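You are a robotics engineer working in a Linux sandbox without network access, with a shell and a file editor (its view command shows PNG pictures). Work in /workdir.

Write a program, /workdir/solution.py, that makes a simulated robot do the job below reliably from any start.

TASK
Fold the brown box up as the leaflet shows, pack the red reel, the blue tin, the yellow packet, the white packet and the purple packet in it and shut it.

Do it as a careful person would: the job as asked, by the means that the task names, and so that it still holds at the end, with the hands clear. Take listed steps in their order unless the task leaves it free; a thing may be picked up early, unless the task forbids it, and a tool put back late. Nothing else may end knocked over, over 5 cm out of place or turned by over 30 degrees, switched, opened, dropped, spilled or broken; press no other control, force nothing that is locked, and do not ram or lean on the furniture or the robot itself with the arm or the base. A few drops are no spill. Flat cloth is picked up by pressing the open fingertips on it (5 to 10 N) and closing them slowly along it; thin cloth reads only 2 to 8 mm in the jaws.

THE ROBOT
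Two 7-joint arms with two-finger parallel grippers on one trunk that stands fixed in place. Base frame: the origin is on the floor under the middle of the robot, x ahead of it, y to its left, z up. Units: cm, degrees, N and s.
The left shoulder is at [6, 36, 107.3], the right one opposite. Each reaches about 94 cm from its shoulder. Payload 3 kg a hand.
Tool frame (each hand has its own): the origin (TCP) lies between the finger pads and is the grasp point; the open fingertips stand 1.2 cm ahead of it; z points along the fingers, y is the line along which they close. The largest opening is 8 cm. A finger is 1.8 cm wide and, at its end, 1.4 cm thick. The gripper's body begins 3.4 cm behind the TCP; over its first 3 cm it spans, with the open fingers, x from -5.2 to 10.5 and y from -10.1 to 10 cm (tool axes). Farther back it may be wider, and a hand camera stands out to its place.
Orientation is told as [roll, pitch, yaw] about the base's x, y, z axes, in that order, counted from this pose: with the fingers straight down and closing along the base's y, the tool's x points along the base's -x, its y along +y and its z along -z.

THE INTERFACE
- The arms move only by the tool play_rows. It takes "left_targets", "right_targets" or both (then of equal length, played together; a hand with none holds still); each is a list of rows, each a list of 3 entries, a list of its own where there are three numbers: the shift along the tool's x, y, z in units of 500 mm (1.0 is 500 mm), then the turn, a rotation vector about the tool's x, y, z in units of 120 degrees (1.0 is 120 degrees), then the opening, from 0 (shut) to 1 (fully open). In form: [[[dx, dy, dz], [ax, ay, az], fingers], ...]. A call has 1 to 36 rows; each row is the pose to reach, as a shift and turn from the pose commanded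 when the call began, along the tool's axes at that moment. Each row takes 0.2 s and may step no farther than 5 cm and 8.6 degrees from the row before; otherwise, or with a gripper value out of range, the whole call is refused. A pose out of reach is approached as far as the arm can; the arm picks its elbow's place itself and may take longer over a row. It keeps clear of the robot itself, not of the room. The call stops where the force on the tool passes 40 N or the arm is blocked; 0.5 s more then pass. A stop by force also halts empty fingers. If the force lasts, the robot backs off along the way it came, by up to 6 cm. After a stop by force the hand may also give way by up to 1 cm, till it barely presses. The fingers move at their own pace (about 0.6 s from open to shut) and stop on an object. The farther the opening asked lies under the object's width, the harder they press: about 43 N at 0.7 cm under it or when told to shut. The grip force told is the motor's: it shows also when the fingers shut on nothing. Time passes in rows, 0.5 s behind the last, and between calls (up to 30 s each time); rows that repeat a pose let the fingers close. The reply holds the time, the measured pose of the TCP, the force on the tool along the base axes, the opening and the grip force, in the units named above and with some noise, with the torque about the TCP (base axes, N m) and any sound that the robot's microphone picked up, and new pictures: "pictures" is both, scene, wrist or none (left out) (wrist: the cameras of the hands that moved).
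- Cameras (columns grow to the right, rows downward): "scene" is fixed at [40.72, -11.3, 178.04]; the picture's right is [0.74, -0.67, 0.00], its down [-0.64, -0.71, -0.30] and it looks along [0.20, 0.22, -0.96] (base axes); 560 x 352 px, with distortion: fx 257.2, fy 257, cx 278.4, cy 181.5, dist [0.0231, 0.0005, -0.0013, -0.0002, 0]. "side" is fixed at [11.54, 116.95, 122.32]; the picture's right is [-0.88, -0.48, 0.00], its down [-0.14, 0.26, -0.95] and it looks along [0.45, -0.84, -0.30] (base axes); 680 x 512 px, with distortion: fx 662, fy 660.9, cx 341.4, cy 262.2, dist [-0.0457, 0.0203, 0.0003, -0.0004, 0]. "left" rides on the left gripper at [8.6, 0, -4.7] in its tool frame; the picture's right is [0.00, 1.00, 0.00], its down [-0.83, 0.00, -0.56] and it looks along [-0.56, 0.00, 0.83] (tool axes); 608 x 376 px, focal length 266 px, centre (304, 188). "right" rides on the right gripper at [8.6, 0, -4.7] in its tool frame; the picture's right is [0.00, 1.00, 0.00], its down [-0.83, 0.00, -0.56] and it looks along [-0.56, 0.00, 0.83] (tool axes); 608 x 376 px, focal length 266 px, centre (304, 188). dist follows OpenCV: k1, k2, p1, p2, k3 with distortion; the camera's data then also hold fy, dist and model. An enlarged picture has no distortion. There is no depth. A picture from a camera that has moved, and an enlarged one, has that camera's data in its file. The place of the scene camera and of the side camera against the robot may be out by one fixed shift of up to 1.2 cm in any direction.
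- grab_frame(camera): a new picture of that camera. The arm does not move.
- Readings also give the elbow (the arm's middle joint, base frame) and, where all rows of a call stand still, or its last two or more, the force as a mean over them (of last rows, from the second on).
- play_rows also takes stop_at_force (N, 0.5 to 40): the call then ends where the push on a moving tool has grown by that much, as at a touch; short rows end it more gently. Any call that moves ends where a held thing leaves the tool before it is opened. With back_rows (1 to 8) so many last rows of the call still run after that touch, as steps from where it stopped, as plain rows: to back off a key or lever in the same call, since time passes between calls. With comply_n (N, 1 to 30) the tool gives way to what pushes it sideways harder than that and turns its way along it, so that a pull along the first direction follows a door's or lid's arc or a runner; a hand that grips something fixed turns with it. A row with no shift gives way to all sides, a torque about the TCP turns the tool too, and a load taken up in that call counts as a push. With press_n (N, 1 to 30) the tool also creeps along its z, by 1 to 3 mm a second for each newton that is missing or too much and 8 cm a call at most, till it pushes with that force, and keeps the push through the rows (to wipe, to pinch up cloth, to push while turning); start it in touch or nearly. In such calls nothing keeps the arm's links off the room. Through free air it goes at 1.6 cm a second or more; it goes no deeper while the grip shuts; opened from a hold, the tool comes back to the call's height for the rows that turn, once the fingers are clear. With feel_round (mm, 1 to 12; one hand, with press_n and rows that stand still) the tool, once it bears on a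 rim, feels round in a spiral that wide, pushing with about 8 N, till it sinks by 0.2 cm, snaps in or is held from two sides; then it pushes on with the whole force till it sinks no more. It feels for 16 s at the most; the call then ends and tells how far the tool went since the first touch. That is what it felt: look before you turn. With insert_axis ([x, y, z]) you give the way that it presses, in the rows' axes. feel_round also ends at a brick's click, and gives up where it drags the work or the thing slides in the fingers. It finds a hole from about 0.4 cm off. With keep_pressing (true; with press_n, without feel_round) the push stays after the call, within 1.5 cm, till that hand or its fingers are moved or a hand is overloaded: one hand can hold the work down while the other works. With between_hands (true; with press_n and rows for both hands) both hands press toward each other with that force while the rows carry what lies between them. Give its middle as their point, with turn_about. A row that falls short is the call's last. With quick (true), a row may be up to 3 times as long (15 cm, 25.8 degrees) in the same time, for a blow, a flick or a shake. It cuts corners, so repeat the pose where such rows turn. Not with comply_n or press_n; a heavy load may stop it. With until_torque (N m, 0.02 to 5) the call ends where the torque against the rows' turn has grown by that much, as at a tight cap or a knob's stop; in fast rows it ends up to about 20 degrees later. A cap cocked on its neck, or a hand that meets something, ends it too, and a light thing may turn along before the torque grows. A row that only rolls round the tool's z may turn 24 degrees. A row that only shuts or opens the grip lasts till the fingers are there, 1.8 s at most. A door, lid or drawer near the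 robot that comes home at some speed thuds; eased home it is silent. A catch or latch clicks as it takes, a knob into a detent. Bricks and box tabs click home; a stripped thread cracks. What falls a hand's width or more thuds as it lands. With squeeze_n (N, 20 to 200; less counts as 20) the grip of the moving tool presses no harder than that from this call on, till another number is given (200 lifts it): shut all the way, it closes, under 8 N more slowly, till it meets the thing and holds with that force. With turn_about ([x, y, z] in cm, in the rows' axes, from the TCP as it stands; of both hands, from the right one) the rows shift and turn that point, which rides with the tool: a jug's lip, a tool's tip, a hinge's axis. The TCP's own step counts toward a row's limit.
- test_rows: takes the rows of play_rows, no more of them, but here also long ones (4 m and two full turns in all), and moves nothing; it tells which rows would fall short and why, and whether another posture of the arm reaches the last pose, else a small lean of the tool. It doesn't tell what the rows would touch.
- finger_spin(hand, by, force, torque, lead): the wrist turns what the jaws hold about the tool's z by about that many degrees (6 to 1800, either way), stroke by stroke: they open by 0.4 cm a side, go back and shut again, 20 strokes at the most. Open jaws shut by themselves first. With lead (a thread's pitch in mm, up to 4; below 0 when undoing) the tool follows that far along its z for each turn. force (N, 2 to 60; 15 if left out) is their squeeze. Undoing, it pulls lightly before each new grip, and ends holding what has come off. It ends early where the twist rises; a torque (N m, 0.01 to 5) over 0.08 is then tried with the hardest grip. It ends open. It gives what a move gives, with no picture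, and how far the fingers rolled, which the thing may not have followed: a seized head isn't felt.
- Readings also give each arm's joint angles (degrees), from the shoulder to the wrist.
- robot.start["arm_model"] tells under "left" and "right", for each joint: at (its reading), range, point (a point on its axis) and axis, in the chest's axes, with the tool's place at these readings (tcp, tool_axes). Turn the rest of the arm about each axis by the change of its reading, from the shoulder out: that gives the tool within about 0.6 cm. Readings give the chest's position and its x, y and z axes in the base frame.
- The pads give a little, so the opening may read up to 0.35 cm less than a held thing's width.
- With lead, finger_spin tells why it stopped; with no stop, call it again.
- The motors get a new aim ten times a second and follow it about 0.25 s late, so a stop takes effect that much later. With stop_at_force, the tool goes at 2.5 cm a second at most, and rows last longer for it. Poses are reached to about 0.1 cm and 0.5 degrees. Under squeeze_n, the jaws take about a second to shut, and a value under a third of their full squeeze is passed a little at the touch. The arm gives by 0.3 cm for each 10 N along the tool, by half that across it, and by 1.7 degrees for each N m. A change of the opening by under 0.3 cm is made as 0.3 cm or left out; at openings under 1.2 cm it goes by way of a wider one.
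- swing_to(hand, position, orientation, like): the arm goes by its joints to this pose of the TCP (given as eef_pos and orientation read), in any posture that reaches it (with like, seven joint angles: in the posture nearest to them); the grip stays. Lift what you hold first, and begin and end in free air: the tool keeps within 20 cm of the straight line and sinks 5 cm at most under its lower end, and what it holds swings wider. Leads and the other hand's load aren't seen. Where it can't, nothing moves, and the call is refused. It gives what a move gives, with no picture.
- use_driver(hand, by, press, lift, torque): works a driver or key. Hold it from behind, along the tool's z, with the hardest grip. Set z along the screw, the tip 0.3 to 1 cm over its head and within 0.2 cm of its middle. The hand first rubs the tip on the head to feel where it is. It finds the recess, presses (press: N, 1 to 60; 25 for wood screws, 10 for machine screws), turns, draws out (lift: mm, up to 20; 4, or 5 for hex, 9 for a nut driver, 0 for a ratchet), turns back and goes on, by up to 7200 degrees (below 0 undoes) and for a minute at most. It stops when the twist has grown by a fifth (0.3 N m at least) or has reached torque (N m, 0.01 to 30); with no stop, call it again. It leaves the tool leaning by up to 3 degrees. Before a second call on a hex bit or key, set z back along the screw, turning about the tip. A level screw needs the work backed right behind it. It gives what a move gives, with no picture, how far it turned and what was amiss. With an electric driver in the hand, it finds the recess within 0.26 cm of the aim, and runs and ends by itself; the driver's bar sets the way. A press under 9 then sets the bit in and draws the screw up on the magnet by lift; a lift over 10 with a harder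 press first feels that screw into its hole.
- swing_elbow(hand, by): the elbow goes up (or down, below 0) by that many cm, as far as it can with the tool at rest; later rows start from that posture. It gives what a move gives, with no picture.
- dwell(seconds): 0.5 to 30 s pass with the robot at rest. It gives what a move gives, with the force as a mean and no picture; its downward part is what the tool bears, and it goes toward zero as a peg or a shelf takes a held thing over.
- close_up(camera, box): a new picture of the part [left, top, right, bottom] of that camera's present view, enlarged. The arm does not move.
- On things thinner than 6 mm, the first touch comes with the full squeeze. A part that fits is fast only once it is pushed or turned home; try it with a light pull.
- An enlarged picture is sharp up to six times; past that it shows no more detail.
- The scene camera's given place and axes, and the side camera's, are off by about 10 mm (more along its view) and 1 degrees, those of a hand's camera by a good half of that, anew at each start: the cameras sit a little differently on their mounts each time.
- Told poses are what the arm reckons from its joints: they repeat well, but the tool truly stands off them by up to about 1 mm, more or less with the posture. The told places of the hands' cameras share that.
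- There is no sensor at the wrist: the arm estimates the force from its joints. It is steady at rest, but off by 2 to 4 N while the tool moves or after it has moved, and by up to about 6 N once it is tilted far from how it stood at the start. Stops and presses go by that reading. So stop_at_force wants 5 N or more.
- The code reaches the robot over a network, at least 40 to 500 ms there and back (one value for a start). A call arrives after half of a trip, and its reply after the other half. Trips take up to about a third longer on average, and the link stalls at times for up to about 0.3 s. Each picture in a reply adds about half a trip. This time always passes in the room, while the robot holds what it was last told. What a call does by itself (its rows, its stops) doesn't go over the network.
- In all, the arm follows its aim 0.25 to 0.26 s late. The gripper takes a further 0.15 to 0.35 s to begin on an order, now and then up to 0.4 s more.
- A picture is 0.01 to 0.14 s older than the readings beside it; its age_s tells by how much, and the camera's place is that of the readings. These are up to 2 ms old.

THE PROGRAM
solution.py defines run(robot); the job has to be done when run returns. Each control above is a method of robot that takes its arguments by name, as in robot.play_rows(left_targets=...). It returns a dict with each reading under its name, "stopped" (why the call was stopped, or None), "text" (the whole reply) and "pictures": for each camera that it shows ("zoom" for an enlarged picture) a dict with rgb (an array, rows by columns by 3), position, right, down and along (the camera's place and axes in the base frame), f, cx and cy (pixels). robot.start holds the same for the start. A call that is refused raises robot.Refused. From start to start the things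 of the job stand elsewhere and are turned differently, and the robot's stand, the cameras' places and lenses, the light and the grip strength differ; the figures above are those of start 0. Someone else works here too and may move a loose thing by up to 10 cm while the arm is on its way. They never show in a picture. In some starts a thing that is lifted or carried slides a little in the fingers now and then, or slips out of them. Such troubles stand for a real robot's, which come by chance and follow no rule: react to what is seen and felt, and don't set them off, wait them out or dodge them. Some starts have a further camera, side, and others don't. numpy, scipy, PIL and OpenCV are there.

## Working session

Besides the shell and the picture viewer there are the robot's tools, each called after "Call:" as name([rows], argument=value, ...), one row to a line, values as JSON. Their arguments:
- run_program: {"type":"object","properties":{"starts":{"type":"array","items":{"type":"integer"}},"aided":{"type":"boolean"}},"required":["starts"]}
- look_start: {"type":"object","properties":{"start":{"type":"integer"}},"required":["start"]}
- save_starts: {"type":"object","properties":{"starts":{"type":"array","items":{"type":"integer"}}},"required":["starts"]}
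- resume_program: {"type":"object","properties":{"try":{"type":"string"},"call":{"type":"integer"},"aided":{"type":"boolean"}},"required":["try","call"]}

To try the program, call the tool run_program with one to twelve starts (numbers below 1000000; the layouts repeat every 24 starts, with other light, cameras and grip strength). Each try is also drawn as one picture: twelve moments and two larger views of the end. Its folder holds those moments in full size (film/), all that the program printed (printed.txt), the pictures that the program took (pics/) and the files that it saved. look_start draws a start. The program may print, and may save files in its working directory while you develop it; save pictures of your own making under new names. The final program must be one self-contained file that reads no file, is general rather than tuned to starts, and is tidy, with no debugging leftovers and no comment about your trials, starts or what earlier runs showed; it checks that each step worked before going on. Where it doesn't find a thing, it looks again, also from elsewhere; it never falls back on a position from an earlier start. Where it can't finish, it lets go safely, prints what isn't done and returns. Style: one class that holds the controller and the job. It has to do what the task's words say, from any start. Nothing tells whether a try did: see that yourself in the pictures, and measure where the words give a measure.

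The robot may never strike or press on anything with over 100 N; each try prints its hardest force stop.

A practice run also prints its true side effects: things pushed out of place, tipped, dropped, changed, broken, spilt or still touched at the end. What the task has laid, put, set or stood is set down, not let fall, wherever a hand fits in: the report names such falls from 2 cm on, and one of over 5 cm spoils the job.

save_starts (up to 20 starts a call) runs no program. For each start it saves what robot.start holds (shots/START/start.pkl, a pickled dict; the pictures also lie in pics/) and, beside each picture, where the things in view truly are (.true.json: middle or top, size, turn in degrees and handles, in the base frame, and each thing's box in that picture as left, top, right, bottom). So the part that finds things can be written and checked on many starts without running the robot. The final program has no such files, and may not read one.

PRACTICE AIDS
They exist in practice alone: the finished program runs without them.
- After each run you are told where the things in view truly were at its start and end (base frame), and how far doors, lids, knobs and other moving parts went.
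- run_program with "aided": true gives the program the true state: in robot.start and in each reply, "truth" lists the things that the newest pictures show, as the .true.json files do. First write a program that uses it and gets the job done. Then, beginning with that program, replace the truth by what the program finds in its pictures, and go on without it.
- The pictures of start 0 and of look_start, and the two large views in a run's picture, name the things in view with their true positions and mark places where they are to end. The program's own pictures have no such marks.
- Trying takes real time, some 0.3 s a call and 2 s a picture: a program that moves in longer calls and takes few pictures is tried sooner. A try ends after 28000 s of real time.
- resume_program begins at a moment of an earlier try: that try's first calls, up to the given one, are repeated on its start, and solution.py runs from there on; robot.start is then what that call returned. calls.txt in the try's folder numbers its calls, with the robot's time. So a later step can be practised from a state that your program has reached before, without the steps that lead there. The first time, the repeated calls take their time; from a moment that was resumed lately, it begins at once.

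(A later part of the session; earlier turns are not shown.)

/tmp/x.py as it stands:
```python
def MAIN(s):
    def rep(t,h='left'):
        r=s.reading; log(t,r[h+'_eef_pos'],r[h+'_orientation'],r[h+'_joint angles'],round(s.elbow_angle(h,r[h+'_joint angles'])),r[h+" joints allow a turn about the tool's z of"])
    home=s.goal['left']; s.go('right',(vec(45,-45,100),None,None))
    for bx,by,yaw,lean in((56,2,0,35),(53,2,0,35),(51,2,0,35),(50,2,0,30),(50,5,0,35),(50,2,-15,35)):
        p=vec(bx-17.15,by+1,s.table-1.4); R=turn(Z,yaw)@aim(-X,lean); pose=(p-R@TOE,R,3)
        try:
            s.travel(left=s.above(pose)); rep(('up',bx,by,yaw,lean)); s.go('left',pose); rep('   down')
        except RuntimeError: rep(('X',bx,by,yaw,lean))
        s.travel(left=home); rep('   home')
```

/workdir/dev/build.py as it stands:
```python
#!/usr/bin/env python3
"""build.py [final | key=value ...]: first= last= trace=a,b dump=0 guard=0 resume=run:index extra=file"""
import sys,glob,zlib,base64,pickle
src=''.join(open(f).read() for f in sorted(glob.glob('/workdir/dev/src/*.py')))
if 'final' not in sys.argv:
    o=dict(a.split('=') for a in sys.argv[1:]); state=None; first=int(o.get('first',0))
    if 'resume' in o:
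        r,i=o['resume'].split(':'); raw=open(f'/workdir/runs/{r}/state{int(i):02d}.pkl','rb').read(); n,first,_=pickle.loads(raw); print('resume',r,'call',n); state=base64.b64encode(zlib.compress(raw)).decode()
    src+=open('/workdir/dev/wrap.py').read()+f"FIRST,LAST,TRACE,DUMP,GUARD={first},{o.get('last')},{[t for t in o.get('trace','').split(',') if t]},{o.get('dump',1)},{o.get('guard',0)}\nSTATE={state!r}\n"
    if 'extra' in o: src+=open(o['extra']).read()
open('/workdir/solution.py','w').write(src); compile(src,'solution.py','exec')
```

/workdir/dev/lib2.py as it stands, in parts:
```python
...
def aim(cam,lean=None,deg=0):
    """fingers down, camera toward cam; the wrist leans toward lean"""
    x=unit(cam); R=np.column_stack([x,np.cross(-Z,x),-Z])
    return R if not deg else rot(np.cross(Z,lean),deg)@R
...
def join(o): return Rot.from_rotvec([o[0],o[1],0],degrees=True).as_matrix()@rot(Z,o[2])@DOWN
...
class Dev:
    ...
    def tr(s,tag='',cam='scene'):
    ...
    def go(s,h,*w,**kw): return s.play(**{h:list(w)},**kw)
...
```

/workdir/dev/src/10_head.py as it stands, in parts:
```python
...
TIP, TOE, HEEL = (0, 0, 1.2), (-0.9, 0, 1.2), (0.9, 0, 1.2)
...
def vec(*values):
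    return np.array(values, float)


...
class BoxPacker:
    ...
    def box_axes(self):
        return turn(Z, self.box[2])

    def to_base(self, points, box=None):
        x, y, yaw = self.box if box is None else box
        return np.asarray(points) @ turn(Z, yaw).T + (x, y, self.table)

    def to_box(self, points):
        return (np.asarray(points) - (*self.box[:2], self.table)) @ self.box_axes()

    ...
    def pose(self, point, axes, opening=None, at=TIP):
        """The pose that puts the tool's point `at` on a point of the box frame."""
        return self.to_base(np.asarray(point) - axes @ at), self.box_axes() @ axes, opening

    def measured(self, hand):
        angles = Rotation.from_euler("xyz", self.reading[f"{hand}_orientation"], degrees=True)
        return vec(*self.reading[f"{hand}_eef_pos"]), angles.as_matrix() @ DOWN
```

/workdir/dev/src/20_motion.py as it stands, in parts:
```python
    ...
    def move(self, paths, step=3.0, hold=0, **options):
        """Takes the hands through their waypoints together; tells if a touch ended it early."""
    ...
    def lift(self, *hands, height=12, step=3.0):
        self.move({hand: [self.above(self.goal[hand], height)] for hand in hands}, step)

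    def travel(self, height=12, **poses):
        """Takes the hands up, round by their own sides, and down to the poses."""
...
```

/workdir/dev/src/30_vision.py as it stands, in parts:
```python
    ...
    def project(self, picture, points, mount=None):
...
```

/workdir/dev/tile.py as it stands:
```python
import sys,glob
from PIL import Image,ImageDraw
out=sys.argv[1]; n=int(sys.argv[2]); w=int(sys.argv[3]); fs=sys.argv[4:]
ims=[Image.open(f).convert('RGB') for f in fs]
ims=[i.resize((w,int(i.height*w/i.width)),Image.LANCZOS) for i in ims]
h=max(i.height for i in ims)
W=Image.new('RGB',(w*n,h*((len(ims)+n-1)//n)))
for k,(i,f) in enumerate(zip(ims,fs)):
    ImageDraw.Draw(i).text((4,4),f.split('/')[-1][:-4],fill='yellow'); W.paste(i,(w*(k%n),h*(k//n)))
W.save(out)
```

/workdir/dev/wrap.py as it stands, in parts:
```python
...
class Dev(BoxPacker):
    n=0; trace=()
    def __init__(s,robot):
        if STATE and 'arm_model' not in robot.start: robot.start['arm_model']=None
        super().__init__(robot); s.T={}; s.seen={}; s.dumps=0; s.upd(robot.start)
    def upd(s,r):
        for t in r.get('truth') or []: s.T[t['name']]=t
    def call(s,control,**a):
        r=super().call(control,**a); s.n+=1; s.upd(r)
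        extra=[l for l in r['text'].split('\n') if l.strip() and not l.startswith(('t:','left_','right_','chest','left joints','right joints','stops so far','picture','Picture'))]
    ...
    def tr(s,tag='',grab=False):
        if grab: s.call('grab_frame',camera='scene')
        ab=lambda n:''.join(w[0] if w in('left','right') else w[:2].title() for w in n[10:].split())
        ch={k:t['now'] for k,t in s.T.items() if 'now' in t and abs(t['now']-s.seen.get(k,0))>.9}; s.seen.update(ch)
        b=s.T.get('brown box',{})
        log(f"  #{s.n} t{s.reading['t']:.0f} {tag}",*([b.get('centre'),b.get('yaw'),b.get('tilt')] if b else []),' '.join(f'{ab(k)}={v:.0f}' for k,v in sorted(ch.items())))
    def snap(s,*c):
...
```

Call:
resume_program(try="054_start9", call=225, aided=true)

```text
start 9: the program ran to its end; ended at 674 s after 103 calls; force stops 0; side effects: none; picture: runs/055_start9/film.png
truly, at the start (base frame, cm): brown box middle [66.5, 3.1, 74.1], turned 153.0 degrees; red reel middle [76.9, 34.7, 74.9], turned -82.0 degrees; brown box inside top [66.4, 2.9, 74.3], turned 153.0 degrees; blue tin middle [93.0, 42.9, 74.9], turned 72.0 degrees; yellow packet middle [64.1, 34.8, 74.9], turned -116.0 degrees; white packet middle [90.7, -40.4, 74.8], turned -73.0 degrees; purple packet middle [64.8, -38.2, 74.9], turned -97.0 degrees; brown box left lid wing middle [66.8, -22.3, 74.1], turned to 0.0 degrees (shut 90.0, open 0.0); brown box lid middle [56.5, -16.6, 74.1], turned to -0.0 degrees (shut 90.0, open 0.0); brown box lid flap middle [51.8, -25.9, 74.1], turned to 0.0 degrees (shut 90.0, open 0.0); brown box left back ear middle [72.8, -12.7, 74.1], turned to 0.0 degrees (shut 90.0, open 0.0); brown box back wall middle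 [61.3, -7.0, 74.1], turned to -0.0 degrees (shut 90.0, open 0.0); brown box right lid wing middle [45.8, -11.6, 74.1], turned to 0.0 degrees (shut 90.0, open 0.0); brown box right back ear middle [50.0, -1.1, 74.1], turned to 0.0 degrees (shut 90.0, open 0.0); brown box left side middle [77.9, -2.7, 74.1], turned to 0.0 degrees (shut 90.0, open 0.0); brown box right side middle [55.0, 8.9, 74.1], turned to 0.0 degrees (shut 90.0, open 0.0)
truly, at the end (base frame, cm): brown box middle [56.8, 1.9, 74.1], turned -180.0 degrees; red reel middle [76.9, 34.7, 74.9], turned -82.0 degrees; brown box inside top [56.8, 1.7, 74.3], turned -180.0 degrees; blue tin middle [79.2, 44.7, 74.9], turned 74.0 degrees; yellow packet middle [64.1, 34.8, 74.9], turned -116.0 degrees; white packet middle [80.4, -44.6, 74.8], turned -72.0 degrees; purple packet middle [65.4, -40.6, 74.9], turned -97.0 degrees; brown box wall top middle [56.7, 10.2, 79.6], turned to 69.7 degrees (shut 90.0, open 0.0); brown box front wall middle [56.7, 10.6, 76.8], turned to 89.8 degrees (shut 90.0, open 0.0); brown box inner wall middle [56.7, 9.9, 77.1], turned to 108.6 degrees (shut 90.0, open 0.0); brown box left front ear middle [64.0, 10.3, 76.9], turned to 89.6 degrees (shut 90.0, open 0.0); brown box lid flap middle [56.9, -30.6, 74.3], turned to 0.3 degrees (shut 90.0, open 0.0); brown box right front ear middle [49.4, 10.2, 76.9], turned to 89.6 degrees (shut 90.0, open 0.0); brown box lid middle [56.9, -20.2, 74.3], turned to -1.7 degrees (shut 90.0, open 0.0); brown box left lid wing middle [68.6, -20.5, 74.3], turned to 1.3 degrees (shut 90.0, open 0.0); brown box left side middle [67.0, 1.9, 76.8], turned to 88.3 degrees (shut 90.0, open 0.0)
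truly, parts that move: brown box left lid wing turns from 90 (shut) to 0 (open) degrees: 0 at the start, 0 to 9.5 on the way, 1.3 at the end; brown box lid turns from 90 (shut) to 0 (open) degrees: -0 at the start, -1.7 to -0 on the way, -1.7 at the end; brown box lid flap turns from 90 (shut) to 0 (open) degrees: 0 at the start, 0 to 0.3 on the way, 0.3 at the end; brown box left back ear turns from 90 (shut) to 0 (open) degrees: 0 at the start, -2.7 to 160.8 on the way, 95 at the end; brown box back wall turns from 90 (shut) to 0 (open) degrees: -0 at the start, -0 to 16.5 on the way, 1.6 at the end; brown box right lid wing turns from 90 (shut) to 0 (open) degrees: 0 at the start, 0 to 0 on the way, -0 at the end; brown box right back ear turns from 90 (shut) to 0 (open) degrees: 0 at the start, -3.3 to 161 on the way, 92 at the end; brown box left side turns from 90 (shut) to 0 (open) degrees: 0 at the start, 0 to 135.8 on the way, 88.3 at the end
The box is folded, packed and shut.
```

```bash
cd /workdir; cut -c1-170 runs/055_start9/log.txt
```

```text
== 9 fold the front (call 225, t 510)
  #229 t518 r[-0.  10.   0.2] F[ 8.  6. 21.] w8.0 [56.3, 2.1, 74.1] 180.0 0 lBaEa=95 lFrEa=84 lLiWi=1 lSi=78 rBaEa=92 rFrEa=84 rSi=78
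  #231 t526 l[ 12.5 -12.2   9.3] F[-1. -4. -3.] w7.9 [56.4, 2.1, 74.1] 180.0 0 InWa=7 WaTo=8
  #233 t529 l[ 12.5 -22.4   5. ] F[-0.  0. -1.] w7.9 [56.4, 2.1, 74.1] 180.0 0 InWa=1 WaTo=1
  #237 t540 l[  0.1 -13.3   8.9] F[ 0. -3. -2.] w5.5 [56.4, 2.1, 74.2] 180.0 0 FrWa=82 InWa=4 lFrEa=87 rFrEa=87 WaTo=5
  #239 t545 l[ 0.1 -7.   5.3] F[ 6. -5. 21.] w5.5 [56.4, 2.1, 74.1] 180.0 0 FrWa=95 InWa=30 lFrEa=118 rFrEa=120 WaTo=46
  #241 t548 l[ 0. -7.  5.] F[ 7. -4. 28.] w5.6 [56.4, 2.1, 74.1] 180.0 0 InWa=36 lFrEa=119 rFrEa=122 WaTo=44
  #243 t553  [56.5, 2.1, 74.1] 180.0 0 FrWa=94 InWa=41 lFrEa=121 rFrEa=123 WaTo=45
  #245 t555 l[ 0.  -7.6  5.3] F[-2. -2.  0.] w5.5 [56.5, 2.1, 74.1] 180.0 0 FrWa=90 InWa=36 lFrEa=100 rFrEa=101
  #247 t557 l[ 0.1 -8.6  6.2] F[-1.  2.  0.] w5.5 [56.5, 2.1, 74.1] 180.0 0 FrWa=83 InWa=32 lFrEa=88 rFrEa=88 WaTo=40
  #249 t560 l[  0.1 -10.3   7.3] F[-2. -1. -1.] w5.5 [56.5, 2.1, 74.1] 180.0 0 FrWa=75 InWa=29 lFrEa=86 rFrEa=86 WaTo=34
  #251 t562 l[ 0.1 -9.5  6.3] F[ 0. -1.  4.] w5.5 [56.5, 2.1, 74.1] 180.0 0 FrWa=76 InWa=34 WaTo=42
  #253 t565 l[ 0.1 -9.   5.4] F[-1. -2.  4.] w5.5 [56.5, 2.1, 74.1] 180.0 0 InWa=40 lFrEa=87 WaTo=51
  #255 t567 l[ 0.  -8.3  4.7] F[ 2.  2. 14.] w5.6 [56.5, 2.1, 74.1] 180.0 0 FrWa=83 InWa=58 lFrEa=95 rFrEa=94 WaTo=41
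  #257 t570 r[-0.  22.   9.4] F[ 1. -1. -1.] w8.0 [56.5, 2.1, 74.1] 180.0 0 InWa=61 lFrEa=94 lSi=82 rFrEa=94 rSi=82
  #259 t572 l[-0.  -8.2  4.4] F[ 2. -0.  9.] w5.5 [56.6, 2.5, 74.1] 180.0 0 FrWa=91 InWa=66 lFrEa=104 lSi=87 rFrEa=104 rSi=87 WaTo=43
  #261 t575 l[ 0.  -8.4  4.4] F[-0. -2.  5.] w5.5 [56.5, 2.6, 74.1] -180.0 0 InWa=71 lFrEa=94 lSi=84 rFrEa=94 rSi=84 WaTo=48
  #263 t577 l[-0.  -7.6  3.7] F[ 1. -4. 11.] w3.1 [56.5, 2.5, 74.1] 180.0 0 InWa=88 lFrEa=93 Li=-1 rFrEa=93 WaTo=46
   #264 ! roll_front: stopped in row 3 (left hand): the held thing left the tool; the commanded pose is now the measured one
  #265 t579 l[-0.1 -7.8  3.3] F[ 1. -2.  0.] w2.4 [56.6, 2.3, 74.2] -180.0 0 FrWa=89 InWa=104 lFrEa=90 lSi=86 rFrEa=90 rSi=86
  #267 t581 l[-0.1 -7.7  2.9] F[-1. -5.  7.] w2.4 [56.6, 2.3, 74.1] -180.0 0 FrWa=90 InWa=106 lFrEa=91 rFrEa=91
  #269 t584 l[-0.1 -7.9  2.4] F[ 0. -4. 10.] w2.0 [56.6, 2.2, 74.1] -180.0 0 InWa=112 lSi=87 rSi=87 WaTo=50
  #271 t586 l[-0.  -7.8  1.4] F[ 1. -5.  3.] w2.1 [56.5, 2.1, 74.1] -180.0 0 InWa=119 lFrEa=90 rFrEa=90 WaTo=45
  #273 t589 l[-0.1 -7.6  1.3] F[ 8. -7. 26.] w2.8 [56.5, 2.1, 74.1] -180.0 0 InWa=99 lFrEa=90 rFrEa=90 WaTo=60
  #275 t591 l[-0.1 -7.4  1. ] F[ 8. -6. 25.] w2.8 [56.5, 2.1, 74.1] -180.0 0 InWa=70 lSi=89 rSi=89 WaTo=89
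  #277 t596  [56.6, 2.1, 74.1] -180.0 0 
  #279 t599 l[ 0.  -7.4  1.7] F[ 0. -1. -1.] w2.8 [56.5, 2.1, 74.4] -180.0 2 FrWa=88 InWa=85 lFrEa=90 lSi=88 rFrEa=90 rSi=88 WaTo=72
  #281 t602 l[-0.  -8.1  1.7] F[ 0.  0. -0.] w1.3 [56.5, 2.0, 74.4] 180.0 2 BaWa=2 FrWa=90 InWa=106 WaTo=70
  #283 t605 l[-0.1 -8.   1.2] F[ 6. -5. 22.] w1.3 [56.6, 1.9, 74.1] 180.0 0 
  #285 t607 l[-0.2 -8.1  1.2] F[ 6. -2. 22.] w1.0 [56.6, 1.9, 74.2] 180.0 0 InWa=109
  #287 t610 l[-0.2 -8.2  1.2] F[ 0. -3.  1.] w3.0 [56.6, 1.9, 74.1] -180.0 0 
  #289 t613 l[-0.  -8.3  1.7] F[-1. -1. -2.] w3.0 [56.6, 2.0, 74.1] -180.0 0 
  #291 t617 l[-0.1 -8.1  1.2] F[ 9. -8. 29.] w3.0 [56.7, 1.9, 74.1] -180.0 0 InWa=108
  #293 t620 l[-0.  -7.5  1.7] F[ 0. -1.  1.] w2.7 [56.6, 2.1, 74.3] 180.0 1 FrWa=88 InWa=91 WaTo=68
  #295 t623 l[ 0.  -8.   1.7] F[-1. -2. -0.] w1.3 [56.6, 2.0, 74.3] 180.0 1 FrWa=90 InWa=104 WaTo=71
  #297 t626 l[-0.1 -8.   1.2] F[ 7. -7. 23.] w1.4 [56.6, 2.0, 74.1] 180.0 0 
  #299 t628 l[-0.2 -8.1  1.2] F[ 5. -3. 25.] w1.2 [56.7, 2.0, 74.2] 180.0 0 InWa=108
  #301 t632 l[-0.2 -8.2  1.2] F[ 1. -2.  1.] w3.0 [56.7, 2.8, 74.1] 180.0 0 FrWa=88 InWa=90 WaTo=67
  #303 t635 l[-0.  -8.3  1.8] F[ 1. -2. -1.] w3.0 [56.6, 3.1, 74.5] 180.0 2 InWa=84 WaTo=71
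  #305 t638 l[-0.1 -8.1  1. ] F[ 6. -4. 26.] w3.0 [56.7, 2.9, 74.1] 180.0 0 InWa=71 WaTo=86
   #306 ! roll_front/latch_front: stopped in row 5 (left hand): the held thing left the tool; the commanded pose is now the measured one
  #307 t641 l[-0.1 -7.9  1.1] F[ 1. -3.  2.] w2.9 [56.6, 2.6, 74.1] 179.0 0 InWa=81 WaTo=77
  #309 t644 l[-0.  -7.4  1.6] F[ 0. -4. -2.] w2.8 [56.6, 2.1, 74.3] 180.0 1 InWa=87 WaTo=70
  #311 t646 l[ 0.  -8.   1.6] F[-0. -0. -0.] w1.3 [56.6, 2.0, 74.2] -180.0 1 FrWa=90 InWa=106 WaTo=69
  #313 t650 l[-0.1 -8.   1.2] F[ 6. -3. 22.] w1.3 [56.7, 2.0, 74.1] -180.0 0 
  #315 t652 l[-0.2 -8.1  1.2] F[ 4. -2. 24.] w1.0 [56.7, 2.0, 74.1] -180.0 0 InWa=109
  #317 t655 l[-0.2 -8.1  1.2] F[ 0. -0.  1.] w3.0 [56.7, 1.9, 74.1] -180.0 0 
  #319 t658 l[-0.  -8.2  1.7] F[ 1. -2. -2.] w3.0 [56.7, 1.9, 74.1] -180.0 0 
  #321 t662 l[-0.2 -8.1  1.2] F[11. -7. 29.] w3.0 [56.8, 1.9, 74.1] -180.0 0 
  #323 t665 l[ 0.  -8.3 10.7] F[ 2. -1.  0.] w3.0 [56.8, 1.9, 74.1] -180.0 0 
  #328 t672 look [ 56.92   2.01 180.09] n438 [56.8, 1.9, 74.1] -180.0 0 
END call 328 t 672
```

```bash
cd /workdir; grep -n "def zoom" -A10 dev/lib2.py; cat > dev/xt.py <<'E'
def zoom(s,cam,p,size,name):
    pic=s.call('grab_frame',camera=cam)['pictures'][cam]; pic=dict(pic,camera=cam,axes=np.column_stack([pic[k] for k in('right','down','along')]))
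    P=s.to_base(p); c=s.project(pic,P,s.mounts.get(cam,np.zeros(6))); r=size/2*pic['f']/((P-pic['position'])@pic['axes'][:,2]); H,W=pic['rgb'].shape[:2]
    box=[int(max(c[0]-r,0)),int(max(c[1]-r*.6,0)),int(min(c[0]+r,W)),int(min(c[1]+r*.6,H))]
    cv2.imwrite(f'z_{name}.png',s.call('close_up',camera=cam,box=box)['pictures']['zoom']['rgb'][...,::-1])
def st(s,tag,*hands):
    r=s.reading; s.tr(f'{tag} '+' '.join(f"{h[0]}{s.to_box(s.measured(h)[0]+s.measured(h)[1]@TIP).round(2)} F{(np.array(r[h+'_contact_force'])@s.box_axes()).round(0)} w{r[h+'_width']:.2f}" for h in hands),True)
E
cat dev/xt.py > /tmp/x.py; cat >> /tmp/x.py <<'E'
def MAIN(s):
    s.box=vec(56.85,1.93,180.05)
    s.travel(right=s.pose((0,-1,4),aim(Y),8))
    zoom(s,'right',(5.5,-8,.5),7,'a'); zoom(s,'right',(-5.5,-8,.5),7,'b')
    s.travel(right=s.pose((0,22,12),aim(Y),8))
    s.travel(left=s.pose((0,-8.3,2.5),aim(X),3))
    s.go('left',s.pose((0,-8.3,1.3),aim(X),3),step=.3,hold=2); st(s,'touch','left')
    s.heard=''
    for f in(15,22,30):
        s.call('play_rows',left_targets=[[[0,0,0],[0,0,0],3/8]]*10,press_n=f); st(s,f,'left')
    s.goal['left']=(*s.measured('left'),3)
E
python3 dev/build.py resume=055_start9:9 extra=/tmp/x.py
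```

```text
166:    def zoom(s,cam,p,size):
167-        if cam not in s.cams: s.cams[cam]=s.r.grab_frame(camera=cam)['pictures'][cam]; s.n+=1
168-        c=s.cams[cam]
169-        d=np.asarray(p)-c['position']; z=d@c['along']; u=c['cx']+c['f']*(d@c['right'])/z; v=c['cy']+c['f']*(d@c['down'])/z
170-        H,Wd=c['rgb'].shape[:2]; a=size*c['f']/z/2; b=a*H/Wd
171-        s.n+=1
172-        return s.r.close_up(camera=cam,box=[max(0,u-a),max(0,v-b),min(Wd,u+a),min(H,v+b)])
173-def run(robot):
174-    d=Dev(robot)
175-    try: main(d)
176-    except Trouble as e:
resume 055_start9 call 225
```

Call:
resume_program(try="055_start9", call=328, aided=true)

```text
start 9: the program ran to its end; ended at 704 s after 17 calls; force stops 0; side effects: parcel roll is still touched; picture: runs/056_start9/film.png
truly, at the start (base frame, cm): brown box middle [66.5, 3.1, 74.1], turned 153.0 degrees; red reel middle [76.9, 34.7, 74.9], turned -82.0 degrees; brown box inside top [66.4, 2.9, 74.3], turned 153.0 degrees; blue tin middle [93.0, 42.9, 74.9], turned 72.0 degrees; yellow packet middle [64.1, 34.8, 74.9], turned -116.0 degrees; white packet middle [90.7, -40.4, 74.8], turned -73.0 degrees; purple packet middle [64.8, -38.2, 74.9], turned -97.0 degrees; brown box left lid wing middle [66.8, -22.3, 74.1], turned to 0.0 degrees (shut 90.0, open 0.0); brown box lid middle [56.5, -16.6, 74.1], turned to -0.0 degrees (shut 90.0, open 0.0); brown box lid flap middle [51.8, -25.9, 74.1], turned to 0.0 degrees (shut 90.0, open 0.0); brown box left back ear middle [72.8, -12.7, 74.1], turned to 0.0 degrees (shut 90.0, open 0.0); brown box back wall middle [61.3, -7.0, 74.1], turned to -0.0 degrees (shut 90.0, open 0.0); brown box right lid wing middle [45.8, -11.6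, 74.1], turned to 0.0 degrees (shut 90.0, open 0.0); brown box right back ear middle [50.0, -1.1, 74.1], turned to 0.0 degrees (shut 90.0, open 0.0); brown box left side middle [77.9, -2.7, 74.1], turned to 0.0 degrees (shut 90.0, open 0.0); brown box right side middle [55.0, 8.9, 74.1], turned to 0.0 degrees (shut 90.0, open 0.0)
truly, at the end (base frame, cm): brown box middle [56.8, 1.8, 74.1], turned -180.0 degrees; red reel middle [76.9, 34.7, 74.9], turned -82.0 degrees; brown box inside top [56.8, 1.7, 74.3], turned -180.0 degrees; blue tin middle [79.2, 44.7, 74.9], turned 74.0 degrees; yellow packet middle [64.1, 34.8, 74.9], turned -116.0 degrees; white packet middle [80.4, -44.6, 74.8], turned -72.0 degrees; purple packet middle [65.4, -40.6, 74.9], turned -97.0 degrees; brown box front wall middle [56.8, 10.5, 76.8], turned to 90.1 degrees (shut 90.0, open 0.0); brown box inner wall middle [56.8, 9.8, 77.1], turned to 108.1 degrees (shut 90.0, open 0.0); brown box wall top middle [56.8, 10.2, 79.6], turned to 69.8 degrees (shut 90.0, open 0.0); brown box left front ear middle [64.1, 10.2, 76.9], turned to 90.0 degrees (shut 90.0, open 0.0); brown box right front ear middle [49.5, 10.1, 76.9], turned to 90.0 degrees (shut 90.0, open 0.0); brown box lid middle [56.9, -20.3, 74.3], turned to -1.7 degrees (shut 90.0, open 0.0); brown box left side middle [67.1, 1.9, 76.8], turned to 88.3 degrees (shut 90.0, open 0.0); brown box right side middle [46.6, 1.8, 76.8], turned to 88.3 degrees (shut 90.0, open 0.0); brown box back wall middle [56.9, -9.5, 74.2], turned to 1.6 degrees (shut 90.0, open 0.0)
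truly, parts that move: brown box left lid wing turns from 90 (shut) to 0 (open) degrees: 0 at the start, 0 to 1.4 on the way, 1.3 at the end; brown box lid turns from 90 (shut) to 0 (open) degrees: -0 at the start, -1.7 to -0 on the way, -1.7 at the end; brown box lid flap turns from 90 (shut) to 0 (open) degrees: 0 at the start, 0 to 0.3 on the way, 0.3 at the end; brown box left back ear turns from 90 (shut) to 0 (open) degrees: 0 at the start, 0 to 95 on the way, 94.2 at the end; brown box back wall turns from 90 (shut) to 0 (open) degrees: -0 at the start, -0 to 2.5 on the way, 1.6 at the end; brown box right lid wing turns from 90 (shut) to 0 (open) degrees: 0 at the start, 0 to 0 on the way, -0 at the end; brown box right back ear turns from 90 (shut) to 0 (open) degrees: 0 at the start, 0 to 92.1 on the way, 91.2 at the end; brown box left side turns from 90 (shut) to 0 (open) degrees: 0 at the start, 0 to 89.2 on the way, 88.3 at the end
```

```bash
cd /workdir; cut -c1-170 runs/056_start9/log.txt; python3 dev/tile.py /tmp/a.png 2 700 runs/056_start9/z_*.png
```

```text
   #229 ! : 5.38 times; it has an f, cx and cy of its own
   #231 ! : 5.38 times; it has an f, cx and cy of its own
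  #236 t693 touch l[ 0.05 -8.28  1.29] F[-0. -4.  2.] w3.11 [56.8, 1.9, 74.1] -180.0 0 BaWa=2 FrWa=90 InWa=109 lBaEa=94 lFrEa=90 lLiWi=1 lSi=88 Li=-2 rBaEa=91 rFrEa=90 rS
  #238 t696 15 l[-0.04 -8.22  1.14] F[ 2. -2. 16.] w3.11 [56.8, 1.9, 74.1] -180.0 0 
  #240 t700 22 l[-0.05 -8.21  1.13] F[ 4. -4. 21.] w3.11 [56.8, 1.8, 74.1] -180.0 0 
  #242 t703 30 l[-0.07 -8.16  1.11] F[ 7. -6. 30.] w3.11 [56.8, 1.8, 74.1] -180.0 0 
END call 242 t 703
```

View /tmp/a.png

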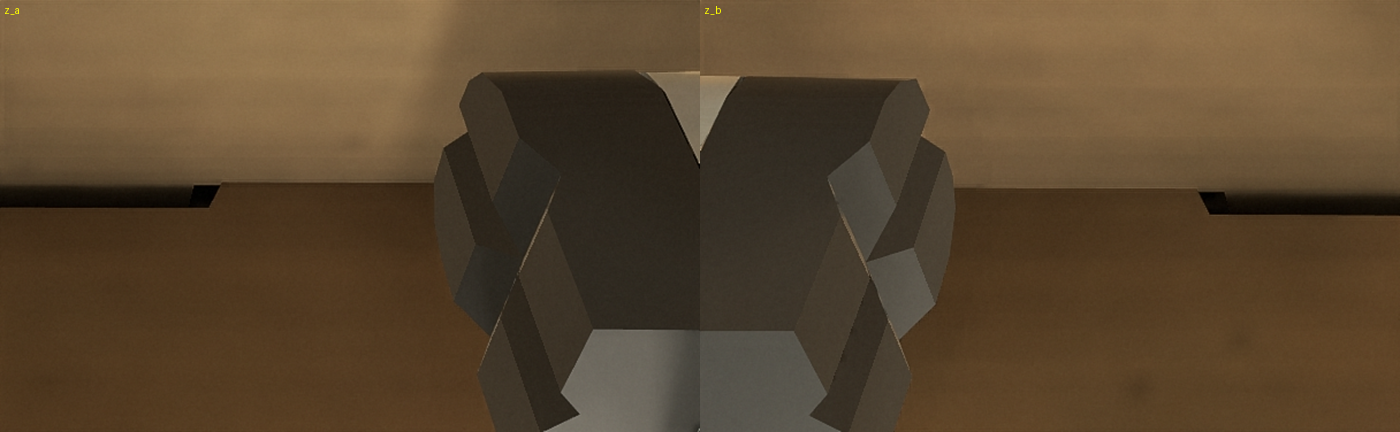

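```bash
cd /workdir; grep -l click runs/*/log.txt; tail -32 runs/034_start18/log.txt | head -0; grep -n -B22 -A4 click runs/035_start18/log.txt | cut -c1-200 | head -60; sed -n '/^def main/,$p' runs/035_start18/solution.py | head -30
```

```text
runs/035_start18/log.txt
runs/036_start18/log.txt
runs/037_start18/log.txt
runs/038_start18/log.txt
runs/039_start18/log.txt
1-#1 start: [51.2, 5.5, 74.1] -180.0 0 FrWa=90 InWa=108 lSi=88 Li=-1 rFrEa=90 rSi=88 WaTo=71
2:  #3 ! heard: click, click
3-  #3 (-8.3, 0.6, 3) l at [-0.08 -8.15  1.13] err [-0.07  0.15  0.53] F [ 4.2 -1.1 14.6] w 3.02 sw 1
4-#4 : [51.2, 5.5, 74.1] -180.0 0 InWa=99 WaTo=81
5-  #5 (-8.25, -0.1, 3) l at [-0.12 -8.1   1.01] err [-0.1   0.15  1.11] F [ 7.6 -2.  28.2] w 3.02 sw 1
6-#6 : [51.2, 5.5, 74.1] -180.0 0 InWa=90 WaTo=89
def main(d):
    R0=aim(X); push='left'
    def at(y,z,w,hold=3):
        r=d.go(push,d.P((0,y,z),R0,w),step=.25,hold=hold); d.st(push,(y,z,w)); d.tr(); return r
    d.go(push,d.P((0,-8.3,2),R0,3))
    at(-8.3,.6,3); r=at(-8.25,-.1,3); print([k for k in r if not k.startswith(('left','right'))],r['text'])
    at(-8.2,-.4,3); at(-8.3,-.4,0,6); d.r.dwell(seconds=5); d.n+=1; d.tr()
    at(-8.3,-.4,3,5); d.go(push,d.up(push)); d.sync(push); d.tr('free')
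    d.go(push,d.P((0,3,9),aim(Y,Y,0),8)); d.tr('look','left'); d.zoom('left',d.W([5,-8,.3]),9)
```

```bash
cd /workdir; sed -i "s/{ab(k)}={v:.0f}/{ab(k)}={v:.{s.digits}f}/; s/abs(t\['now'\]-s.seen.get(k,0))>.9/abs(t['now']-s.seen.get(k,0))>(.15 if s.digits else .9)/; s/    n=0; trace=()/    n=0; trace=(); digits=0/" dev/wrap.py; cat dev/xt.py > /tmp/x.py; cat >> /tmp/x.py <<'E'
def MAIN(s):
    s.box=vec(56.85,1.93,180.05); s.digits=1
    def at(y,z,w,hold=3): s.go('left',s.pose((0,y,z),aim(X),w),step=.25,hold=hold); st(s,(y,z,w),'left')
    s.travel(left=s.pose((0,-9.3,2.5),aim(X),4.5))
    at(-9.3,.7,4.5)
    for w in(3.2,2.8,2.4,2.0): at(-9.3,.7,w)
    at(-9.3,0,2.0); at(-9.3,0,1.6); at(-9.3,-.3,1.6); at(-9.3,.7,4); at(-9.3,3,4)
E
python3 dev/build.py resume=055_start9:9 extra=/tmp/x.py
```

```text
resume 055_start9 call 225
```

Call:
resume_program(try="055_start9", call=328, aided=true)

```text
start 9: the program ran to its end; ended at 708 s after 22 calls; force stops 0; side effects: none; picture: runs/057_start9/film.png
truly, at the start (base frame, cm): brown box middle [66.5, 3.1, 74.1], turned 153.0 degrees; red reel middle [76.9, 34.7, 74.9], turned -82.0 degrees; brown box inside top [66.4, 2.9, 74.3], turned 153.0 degrees; blue tin middle [93.0, 42.9, 74.9], turned 72.0 degrees; yellow packet middle [64.1, 34.8, 74.9], turned -116.0 degrees; white packet middle [90.7, -40.4, 74.8], turned -73.0 degrees; purple packet middle [64.8, -38.2, 74.9], turned -97.0 degrees; brown box left lid wing middle [66.8, -22.3, 74.1], turned to 0.0 degrees (shut 90.0, open 0.0); brown box lid middle [56.5, -16.6, 74.1], turned to -0.0 degrees (shut 90.0, open 0.0); brown box lid flap middle [51.8, -25.9, 74.1], turned to 0.0 degrees (shut 90.0, open 0.0); brown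 box left back ear middle [72.8, -12.7, 74.1], turned to 0.0 degrees (shut 90.0, open 0.0); brown box back wall middle [61.3, -7.0, 74.1], turned to -0.0 degrees (shut 90.0, open 0.0); brown box right lid wing middle [45.8, -11.6, 74.1], turned to 0.0 degrees (shut 90.0, open 0.0); brown box right back ear middle [50.0, -1.1, 74.1], turned to 0.0 degrees (shut 90.0, open 0.0); brown box left side middle [77.9, -2.7, 74.1], turned to 0.0 degrees (shut 90.0, open 0.0); brown box right side middle [55.0, 8.9, 74.1], turned to 0.0 degrees (shut 90.0, open 0.0)
truly, at the end (base frame, cm): brown box middle [56.8, 2.4, 74.1], turned -180.0 degrees; red reel middle [76.9, 34.7, 74.9], turned -82.0 degrees; brown box inside top [56.8, 2.3, 74.3], turned -180.0 degrees; blue tin middle [79.2, 44.7, 74.9], turned 74.0 degrees; yellow packet middle [64.1, 34.8, 74.9], turned -116.0 degrees; white packet middle [80.4, -44.6, 74.8], turned -72.0 degrees; purple packet middle [65.4, -40.6, 74.9], turned -97.0 degrees; brown box wall top middle [56.8, 10.8, 79.6], turned to 70.0 degrees (shut 90.0, open 0.0); brown box inner wall middle [56.8, 10.3, 77.1], turned to 107.5 degrees (shut 90.0, open 0.0); brown box front wall middle [56.8, 11.1, 76.8], turned to 89.7 degrees (shut 90.0, open 0.0); brown box right front ear middle [49.5, 10.8, 76.9], turned to 89.7 degrees (shut 90.0, open 0.0); brown box left front ear middle [64.1, 10.8, 76.9], turned to 89.7 degrees (shut 90.0, open 0.0); brown box right side middle [46.6, 2.4, 76.8], turned to 88.3 degrees (shut 90.0, open 0.0); brown box left side middle [67.0, 2.4, 76.8], turned to 88.3 degrees (shut 90.0, open 0.0); brown box left back ear middle [64.1, -5.7, 76.9], turned to 94.1 degrees (shut 90.0, open 0.0); brown box right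 back ear middle [49.5, -5.8, 76.9], turned to 91.1 degrees (shut 90.0, open 0.0)
truly, parts that move: brown box left lid wing turns from 90 (shut) to 0 (open) degrees: 0 at the start, 0 to 1.3 on the way, 1.3 at the end; brown box lid turns from 90 (shut) to 0 (open) degrees: -0 at the start, -1.7 to -0 on the way, -1.7 at the end; brown box lid flap turns from 90 (shut) to 0 (open) degrees: 0 at the start, 0 to 0.3 on the way, 0.3 at the end; brown box left back ear turns from 90 (shut) to 0 (open) degrees: 0 at the start, 0 to 94.2 on the way, 94.1 at the end; brown box back wall turns from 90 (shut) to 0 (open) degrees: -0 at the start, -0 to -0 on the way, -0 at the end; brown box right lid wing turns from 90 (shut) to 0 (open) degrees: 0 at the start, 0 to 0 on the way, 0 at the end; brown box right back ear turns from 90 (shut) to 0 (open) degrees: 0 at the start, 0 to 91.2 on the way, 91.1 at the end; brown box left side turns from 90 (shut) to 0 (open) degrees: 0 at the start, 0 to 88.3 on the way, 88.3 at the end
```

```bash
cd /workdir; cut -c1-220 runs/057_start9/log.txt
```

```text
  #229 t683 (-9.3, 0.7, 4.5) l[-0.06 -9.23  1.12] F[ 2. -4.  9.] w4.51 [56.8, 1.9, 74.1] -180.0 0 FrWa=89.8 InWa=108.5 lBaEa=94.2 lFrEa=89.6 lLiWi=1.3 lSi=88.3 Li=-1.7 LiFl=0.3 rBaEa=91.2 rFrEa=89.6 rSi=88.3 WaTo=69.7
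  #231 t686 (-9.3, 0.7, 3.2) l[-0.05 -9.24  1.13] F[ 0. -3.  9.] w3.18 [56.8, 1.9, 74.1] -180.0 0 
  #233 t688 (-9.3, 0.7, 2.8) l[-0.02 -9.18  1.13] F[ 4. -3.  8.] w2.81 [56.8, 2.0, 74.1] -180.0 0 InWa=107.5
  #235 t691 (-9.3, 0.7, 2.4) l[-0.04 -9.18  1.14] F[ 3. -2.  9.] w2.44 [56.8, 2.1, 74.1] -180.0 0 InWa=107.8 lFrEa=89.8 rFrEa=89.8
  #237 t693 (-9.3, 0.7, 2.0) l[-0.05 -9.15  1.14] F[ 3. -1. 10.] w2.07 [56.8, 2.3, 74.1] 180.0 0 
  #239 t696 (-9.3, 0, 2.0) l[-0.07 -9.13  1.12] F[ 7. -4. 26.] w2.04 [56.8, 2.3, 74.1] 180.0 0 WaTo=69.9
  #241 t698 (-9.3, 0, 1.6) l[-0.06 -9.    1.12] F[ 5. -3. 24.] w1.70 [56.8, 2.3, 74.1] 180.0 0 FrWa=90.4 InWa=108.6 lFrEa=90.7 rFrEa=90.7 WaTo=69.0
   #242 force 34 in 
  #243 t701 (-9.3, -0.3, 1.6) l[-0.07 -8.98  1.12] F[10. -5. 32.] w1.70 [56.8, 2.3, 74.1] 180.0 0 
  #245 t704 (-9.3, 0.7, 4) l[-0.05 -9.16  1.13] F[-1. -1.  9.] w4.00 [56.8, 2.3, 74.2] 180.0 0 FrWa=89.7 InWa=107.4 lFrEa=89.7 rFrEa=89.7 WaTo=70.1
  #247 t707 (-9.3, 3, 4) l[ 0.   -9.31  3.06] F[ 1. -1. -2.] w4.00 [56.8, 2.4, 74.1] -180.0 0 
END call 247 t 707
```

```bash
cd /workdir; cat dev/xt.py > /tmp/x.py; cat >> /tmp/x.py <<'E'
def MAIN(s):
    s.box=vec(56.85,1.93,180.05); s.digits=1
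    def at(y,z,w,hold=3): s.go('left',s.pose((0,y,z),aim(X),w),step=.25,hold=hold); st(s,(y,z,w),'left')
    s.travel(left=s.pose((0,-8.33,2.5),aim(X),3))
    at(-8.33,1.5,0,6); at(-8.33,-.3,0); at(-8.33,-.3,1.5); at(-8.33,2,3)
    if 'click' in s.heard: return
    R=aim(-X,22)
    s.travel(right=s.pose((-8,-8.3,7),R,0))
    s.go('right',s.pose((-8,-8.3,6),R,0))
    for d in(.6,1.0,1.3):
        s.move({'left':[s.pose((0,-8.3,1.13-d),aim(X),3)],'right':[s.pose((-8,-8.3,5.8+.33-d),R,0)]},step=.2,hold=3); st(s,d,'left','right')
    s.lift('left','right',step=1); st(s,'free')
E
python3 dev/build.py resume=055_start9:9 extra=/tmp/x.py guard=1
```

```text
resume 055_start9 call 225
```

Call:
resume_program(try="055_start9", call=328, aided=true)

```text
start 9: the program crashed; ended at 685 s after 5 calls; force stops 1, the hardest at 47 N; side effects: parcel front is still touched; parcel inner is still touched; picture: runs/058_start9/film.png
truly, at the start (base frame, cm): brown box middle [66.5, 3.1, 74.1], turned 153.0 degrees; red reel middle [76.9, 34.7, 74.9], turned -82.0 degrees; brown box inside top [66.4, 2.9, 74.3], turned 153.0 degrees; blue tin middle [93.0, 42.9, 74.9], turned 72.0 degrees; yellow packet middle [64.1, 34.8, 74.9], turned -116.0 degrees; white packet middle [90.7, -40.4, 74.8], turned -73.0 degrees; purple packet middle [64.8, -38.2, 74.9], turned -97.0 degrees; brown box left lid wing middle [66.8, -22.3, 74.1], turned to 0.0 degrees (shut 90.0, open 0.0); brown box lid middle [56.5, -16.6, 74.1], turned to -0.0 degrees (shut 90.0, open 0.0); brown box lid flap middle [51.8, -25.9, 74.1], turned to 0.0 degrees (shut 90.0, open 0.0); brown box left back ear middle [72.8, -12.7, 74.1], turned to 0.0 degrees (shut 90.0, open 0.0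); brown box back wall middle [61.3, -7.0, 74.1], turned to -0.0 degrees (shut 90.0, open 0.0); brown box right lid wing middle [45.8, -11.6, 74.1], turned to 0.0 degrees (shut 90.0, open 0.0); brown box right back ear middle [50.0, -1.1, 74.1], turned to 0.0 degrees (shut 90.0, open 0.0); brown box left side middle [77.9, -2.7, 74.1], turned to 0.0 degrees (shut 90.0, open 0.0); brown box right side middle [55.0, 8.9, 74.1], turned to 0.0 degrees (shut 90.0, open 0.0)
truly, at the end (base frame, cm): brown box middle [56.9, 1.8, 74.2], turned -180.0 degrees; red reel middle [76.9, 34.7, 74.9], turned -82.0 degrees; brown box inside top [56.9, 1.6, 74.3], turned -180.0 degrees; blue tin middle [79.2, 44.7, 74.9], turned 74.0 degrees; yellow packet middle [64.1, 34.8, 74.9], turned -116.0 degrees; white packet middle [80.4, -44.6, 74.8], turned -72.0 degrees; purple packet middle [65.4, -40.6, 74.9], turned -97.0 degrees; brown box inner wall middle [56.9, 9.8, 77.1], turned to 109.0 degrees (shut 90.0, open 0.0); brown box front wall middle [56.9, 10.5, 76.8], turned to 89.9 degrees (shut 90.0, open 0.0); brown box wall top middle [56.9, 10.1, 79.6], turned to 71.2 degrees (shut 90.0, open 0.0); brown box left front ear middle [64.2, 10.2, 76.9], turned to 89.6 degrees (shut 90.0, open 0.0); brown box right front ear middle [49.6, 10.1, 76.9], turned to 89.6 degrees (shut 90.0, open 0.0); brown box left side middle [67.1, 1.9, 76.8], turned to 88.4 degrees (shut 90.0, open 0.0); brown box right side middle [46.7, 1.7, 76.8], turned to 88.4 degrees (shut 90.0, open 0.0); brown box left back ear middle [64.2, -6.3, 76.9], turned to 94.1 degrees (shut 90.0, open 0.0); brown box right back ear middle [49.7, -6.5, 76.9], turned to 91.1 degrees (shut 90.0, open 0.0)
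truly, parts that move: brown box left lid wing turns from 90 (shut) to 0 (open) degrees: 0 at the start, 0 to 1.3 on the way, 1.3 at the end; brown box lid turns from 90 (shut) to 0 (open) degrees: -0 at the start, -1.7 to -0 on the way, -1.7 at the end; brown box lid flap turns from 90 (shut) to 0 (open) degrees: 0 at the start, 0 to 0.3 on the way, 0.3 at the end; brown box left back ear turns from 90 (shut) to 0 (open) degrees: 0 at the start, 0 to 94.2 on the way, 94.1 at the end; brown box back wall turns from 90 (shut) to 0 (open) degrees: -0 at the start, -0 to -0 on the way, -0 at the end; brown box right lid wing turns from 90 (shut) to 0 (open) degrees: 0 at the start, 0 to 0 on the way, 0 at the end; brown box right back ear turns from 90 (shut) to 0 (open) degrees: 0 at the start, 0 to 91.2 on the way, 91.1 at the end; brown box left side turns from 90 (shut) to 0 (open) degrees: 0 at the start, 0 to 88.4 on the way, 88.4 at the end
Traceback (most recent call last):
  File "solution.py", line 1359, in run
    try: MAIN(d)
         ~~~~^^^
  File "solution.py", line 1376, in MAIN
    at(-8.33,1.5,0,6); at(-8.33,-.3,0); at(-8.33,-.3,1.5); at(-8.33,2,3)
                       ~~^^^^^^^^^^^^^
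  File "solution.py", line 1374, in at
    def at(y,z,w,hold=3): s.go('left',s.pose((0,y,z),aim(X),w),step=.25,hold=hold); st(s,(y,z,w),'left')
                          ~~~~^^^^^^^^^^^^^^^^^^^^^^^^^^^^^^^^^^^^^^^^^^^^^^^^^^^^
  File "solution.py", line 286, in go
    return self.move({hand: poses}, **options)
           ~~~~~~~~~^^^^^^^^^^^^^^^^^^^^^^^^^^
  File "solution.py", line 281, in move
    raise RuntimeError("a pose is out of reach" if short else "a hand was stopped")
RuntimeError: a hand was stopped
```

```bash
cd /workdir; cut -c1-220 runs/058_start9/log.txt
```

```text
  #229 t683 (-8.33, 1.5, 0) l[-0.   -8.28  2.07] F[ 2. -4. 12.] w0.93 [56.8, 1.8, 74.1] -180.0 0 FrWa=90.0 InWa=109.8 lBaEa=94.1 lFrEa=89.6 lLiWi=1.3 lSi=88.4 Li=-1.7 LiFl=0.3 rBaEa=91.1 rFrEa=89.6 rSi=88.4 WaTo=70.3
   #230 ! : stopped in row 7 (left hand): the force on the tool passed its limit at 47 N (the readings are from after the stop); the commanded pose is now the measured one
Traceback (most recent call last):
  File "solution.py", line 1359, in run
    try: MAIN(d)
         ~~~~^^^
  File "solution.py", line 1376, in MAIN
    at(-8.33,1.5,0,6); at(-8.33,-.3,0); at(-8.33,-.3,1.5); at(-8.33,2,3)
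                       ~~^^^^^^^^^^^^^
  File "solution.py", line 1374, in at
    def at(y,z,w,hold=3): s.go('left',s.pose((0,y,z),aim(X),w),step=.25,hold=hold); st(s,(y,z,w),'left')
                          ~~~~^^^^^^^^^^^^^^^^^^^^^^^^^^^^^^^^^^^^^^^^^^^^^^^^^^^^
  File "solution.py", line 286, in go
    return self.move({hand: poses}, **options)
           ~~~~~~~~~^^^^^^^^^^^^^^^^^^^^^^^^^^
  File "solution.py", line 281, in move
    raise RuntimeError("a pose is out of reach" if short else "a hand was stopped")
RuntimeError: a hand was stopped
```

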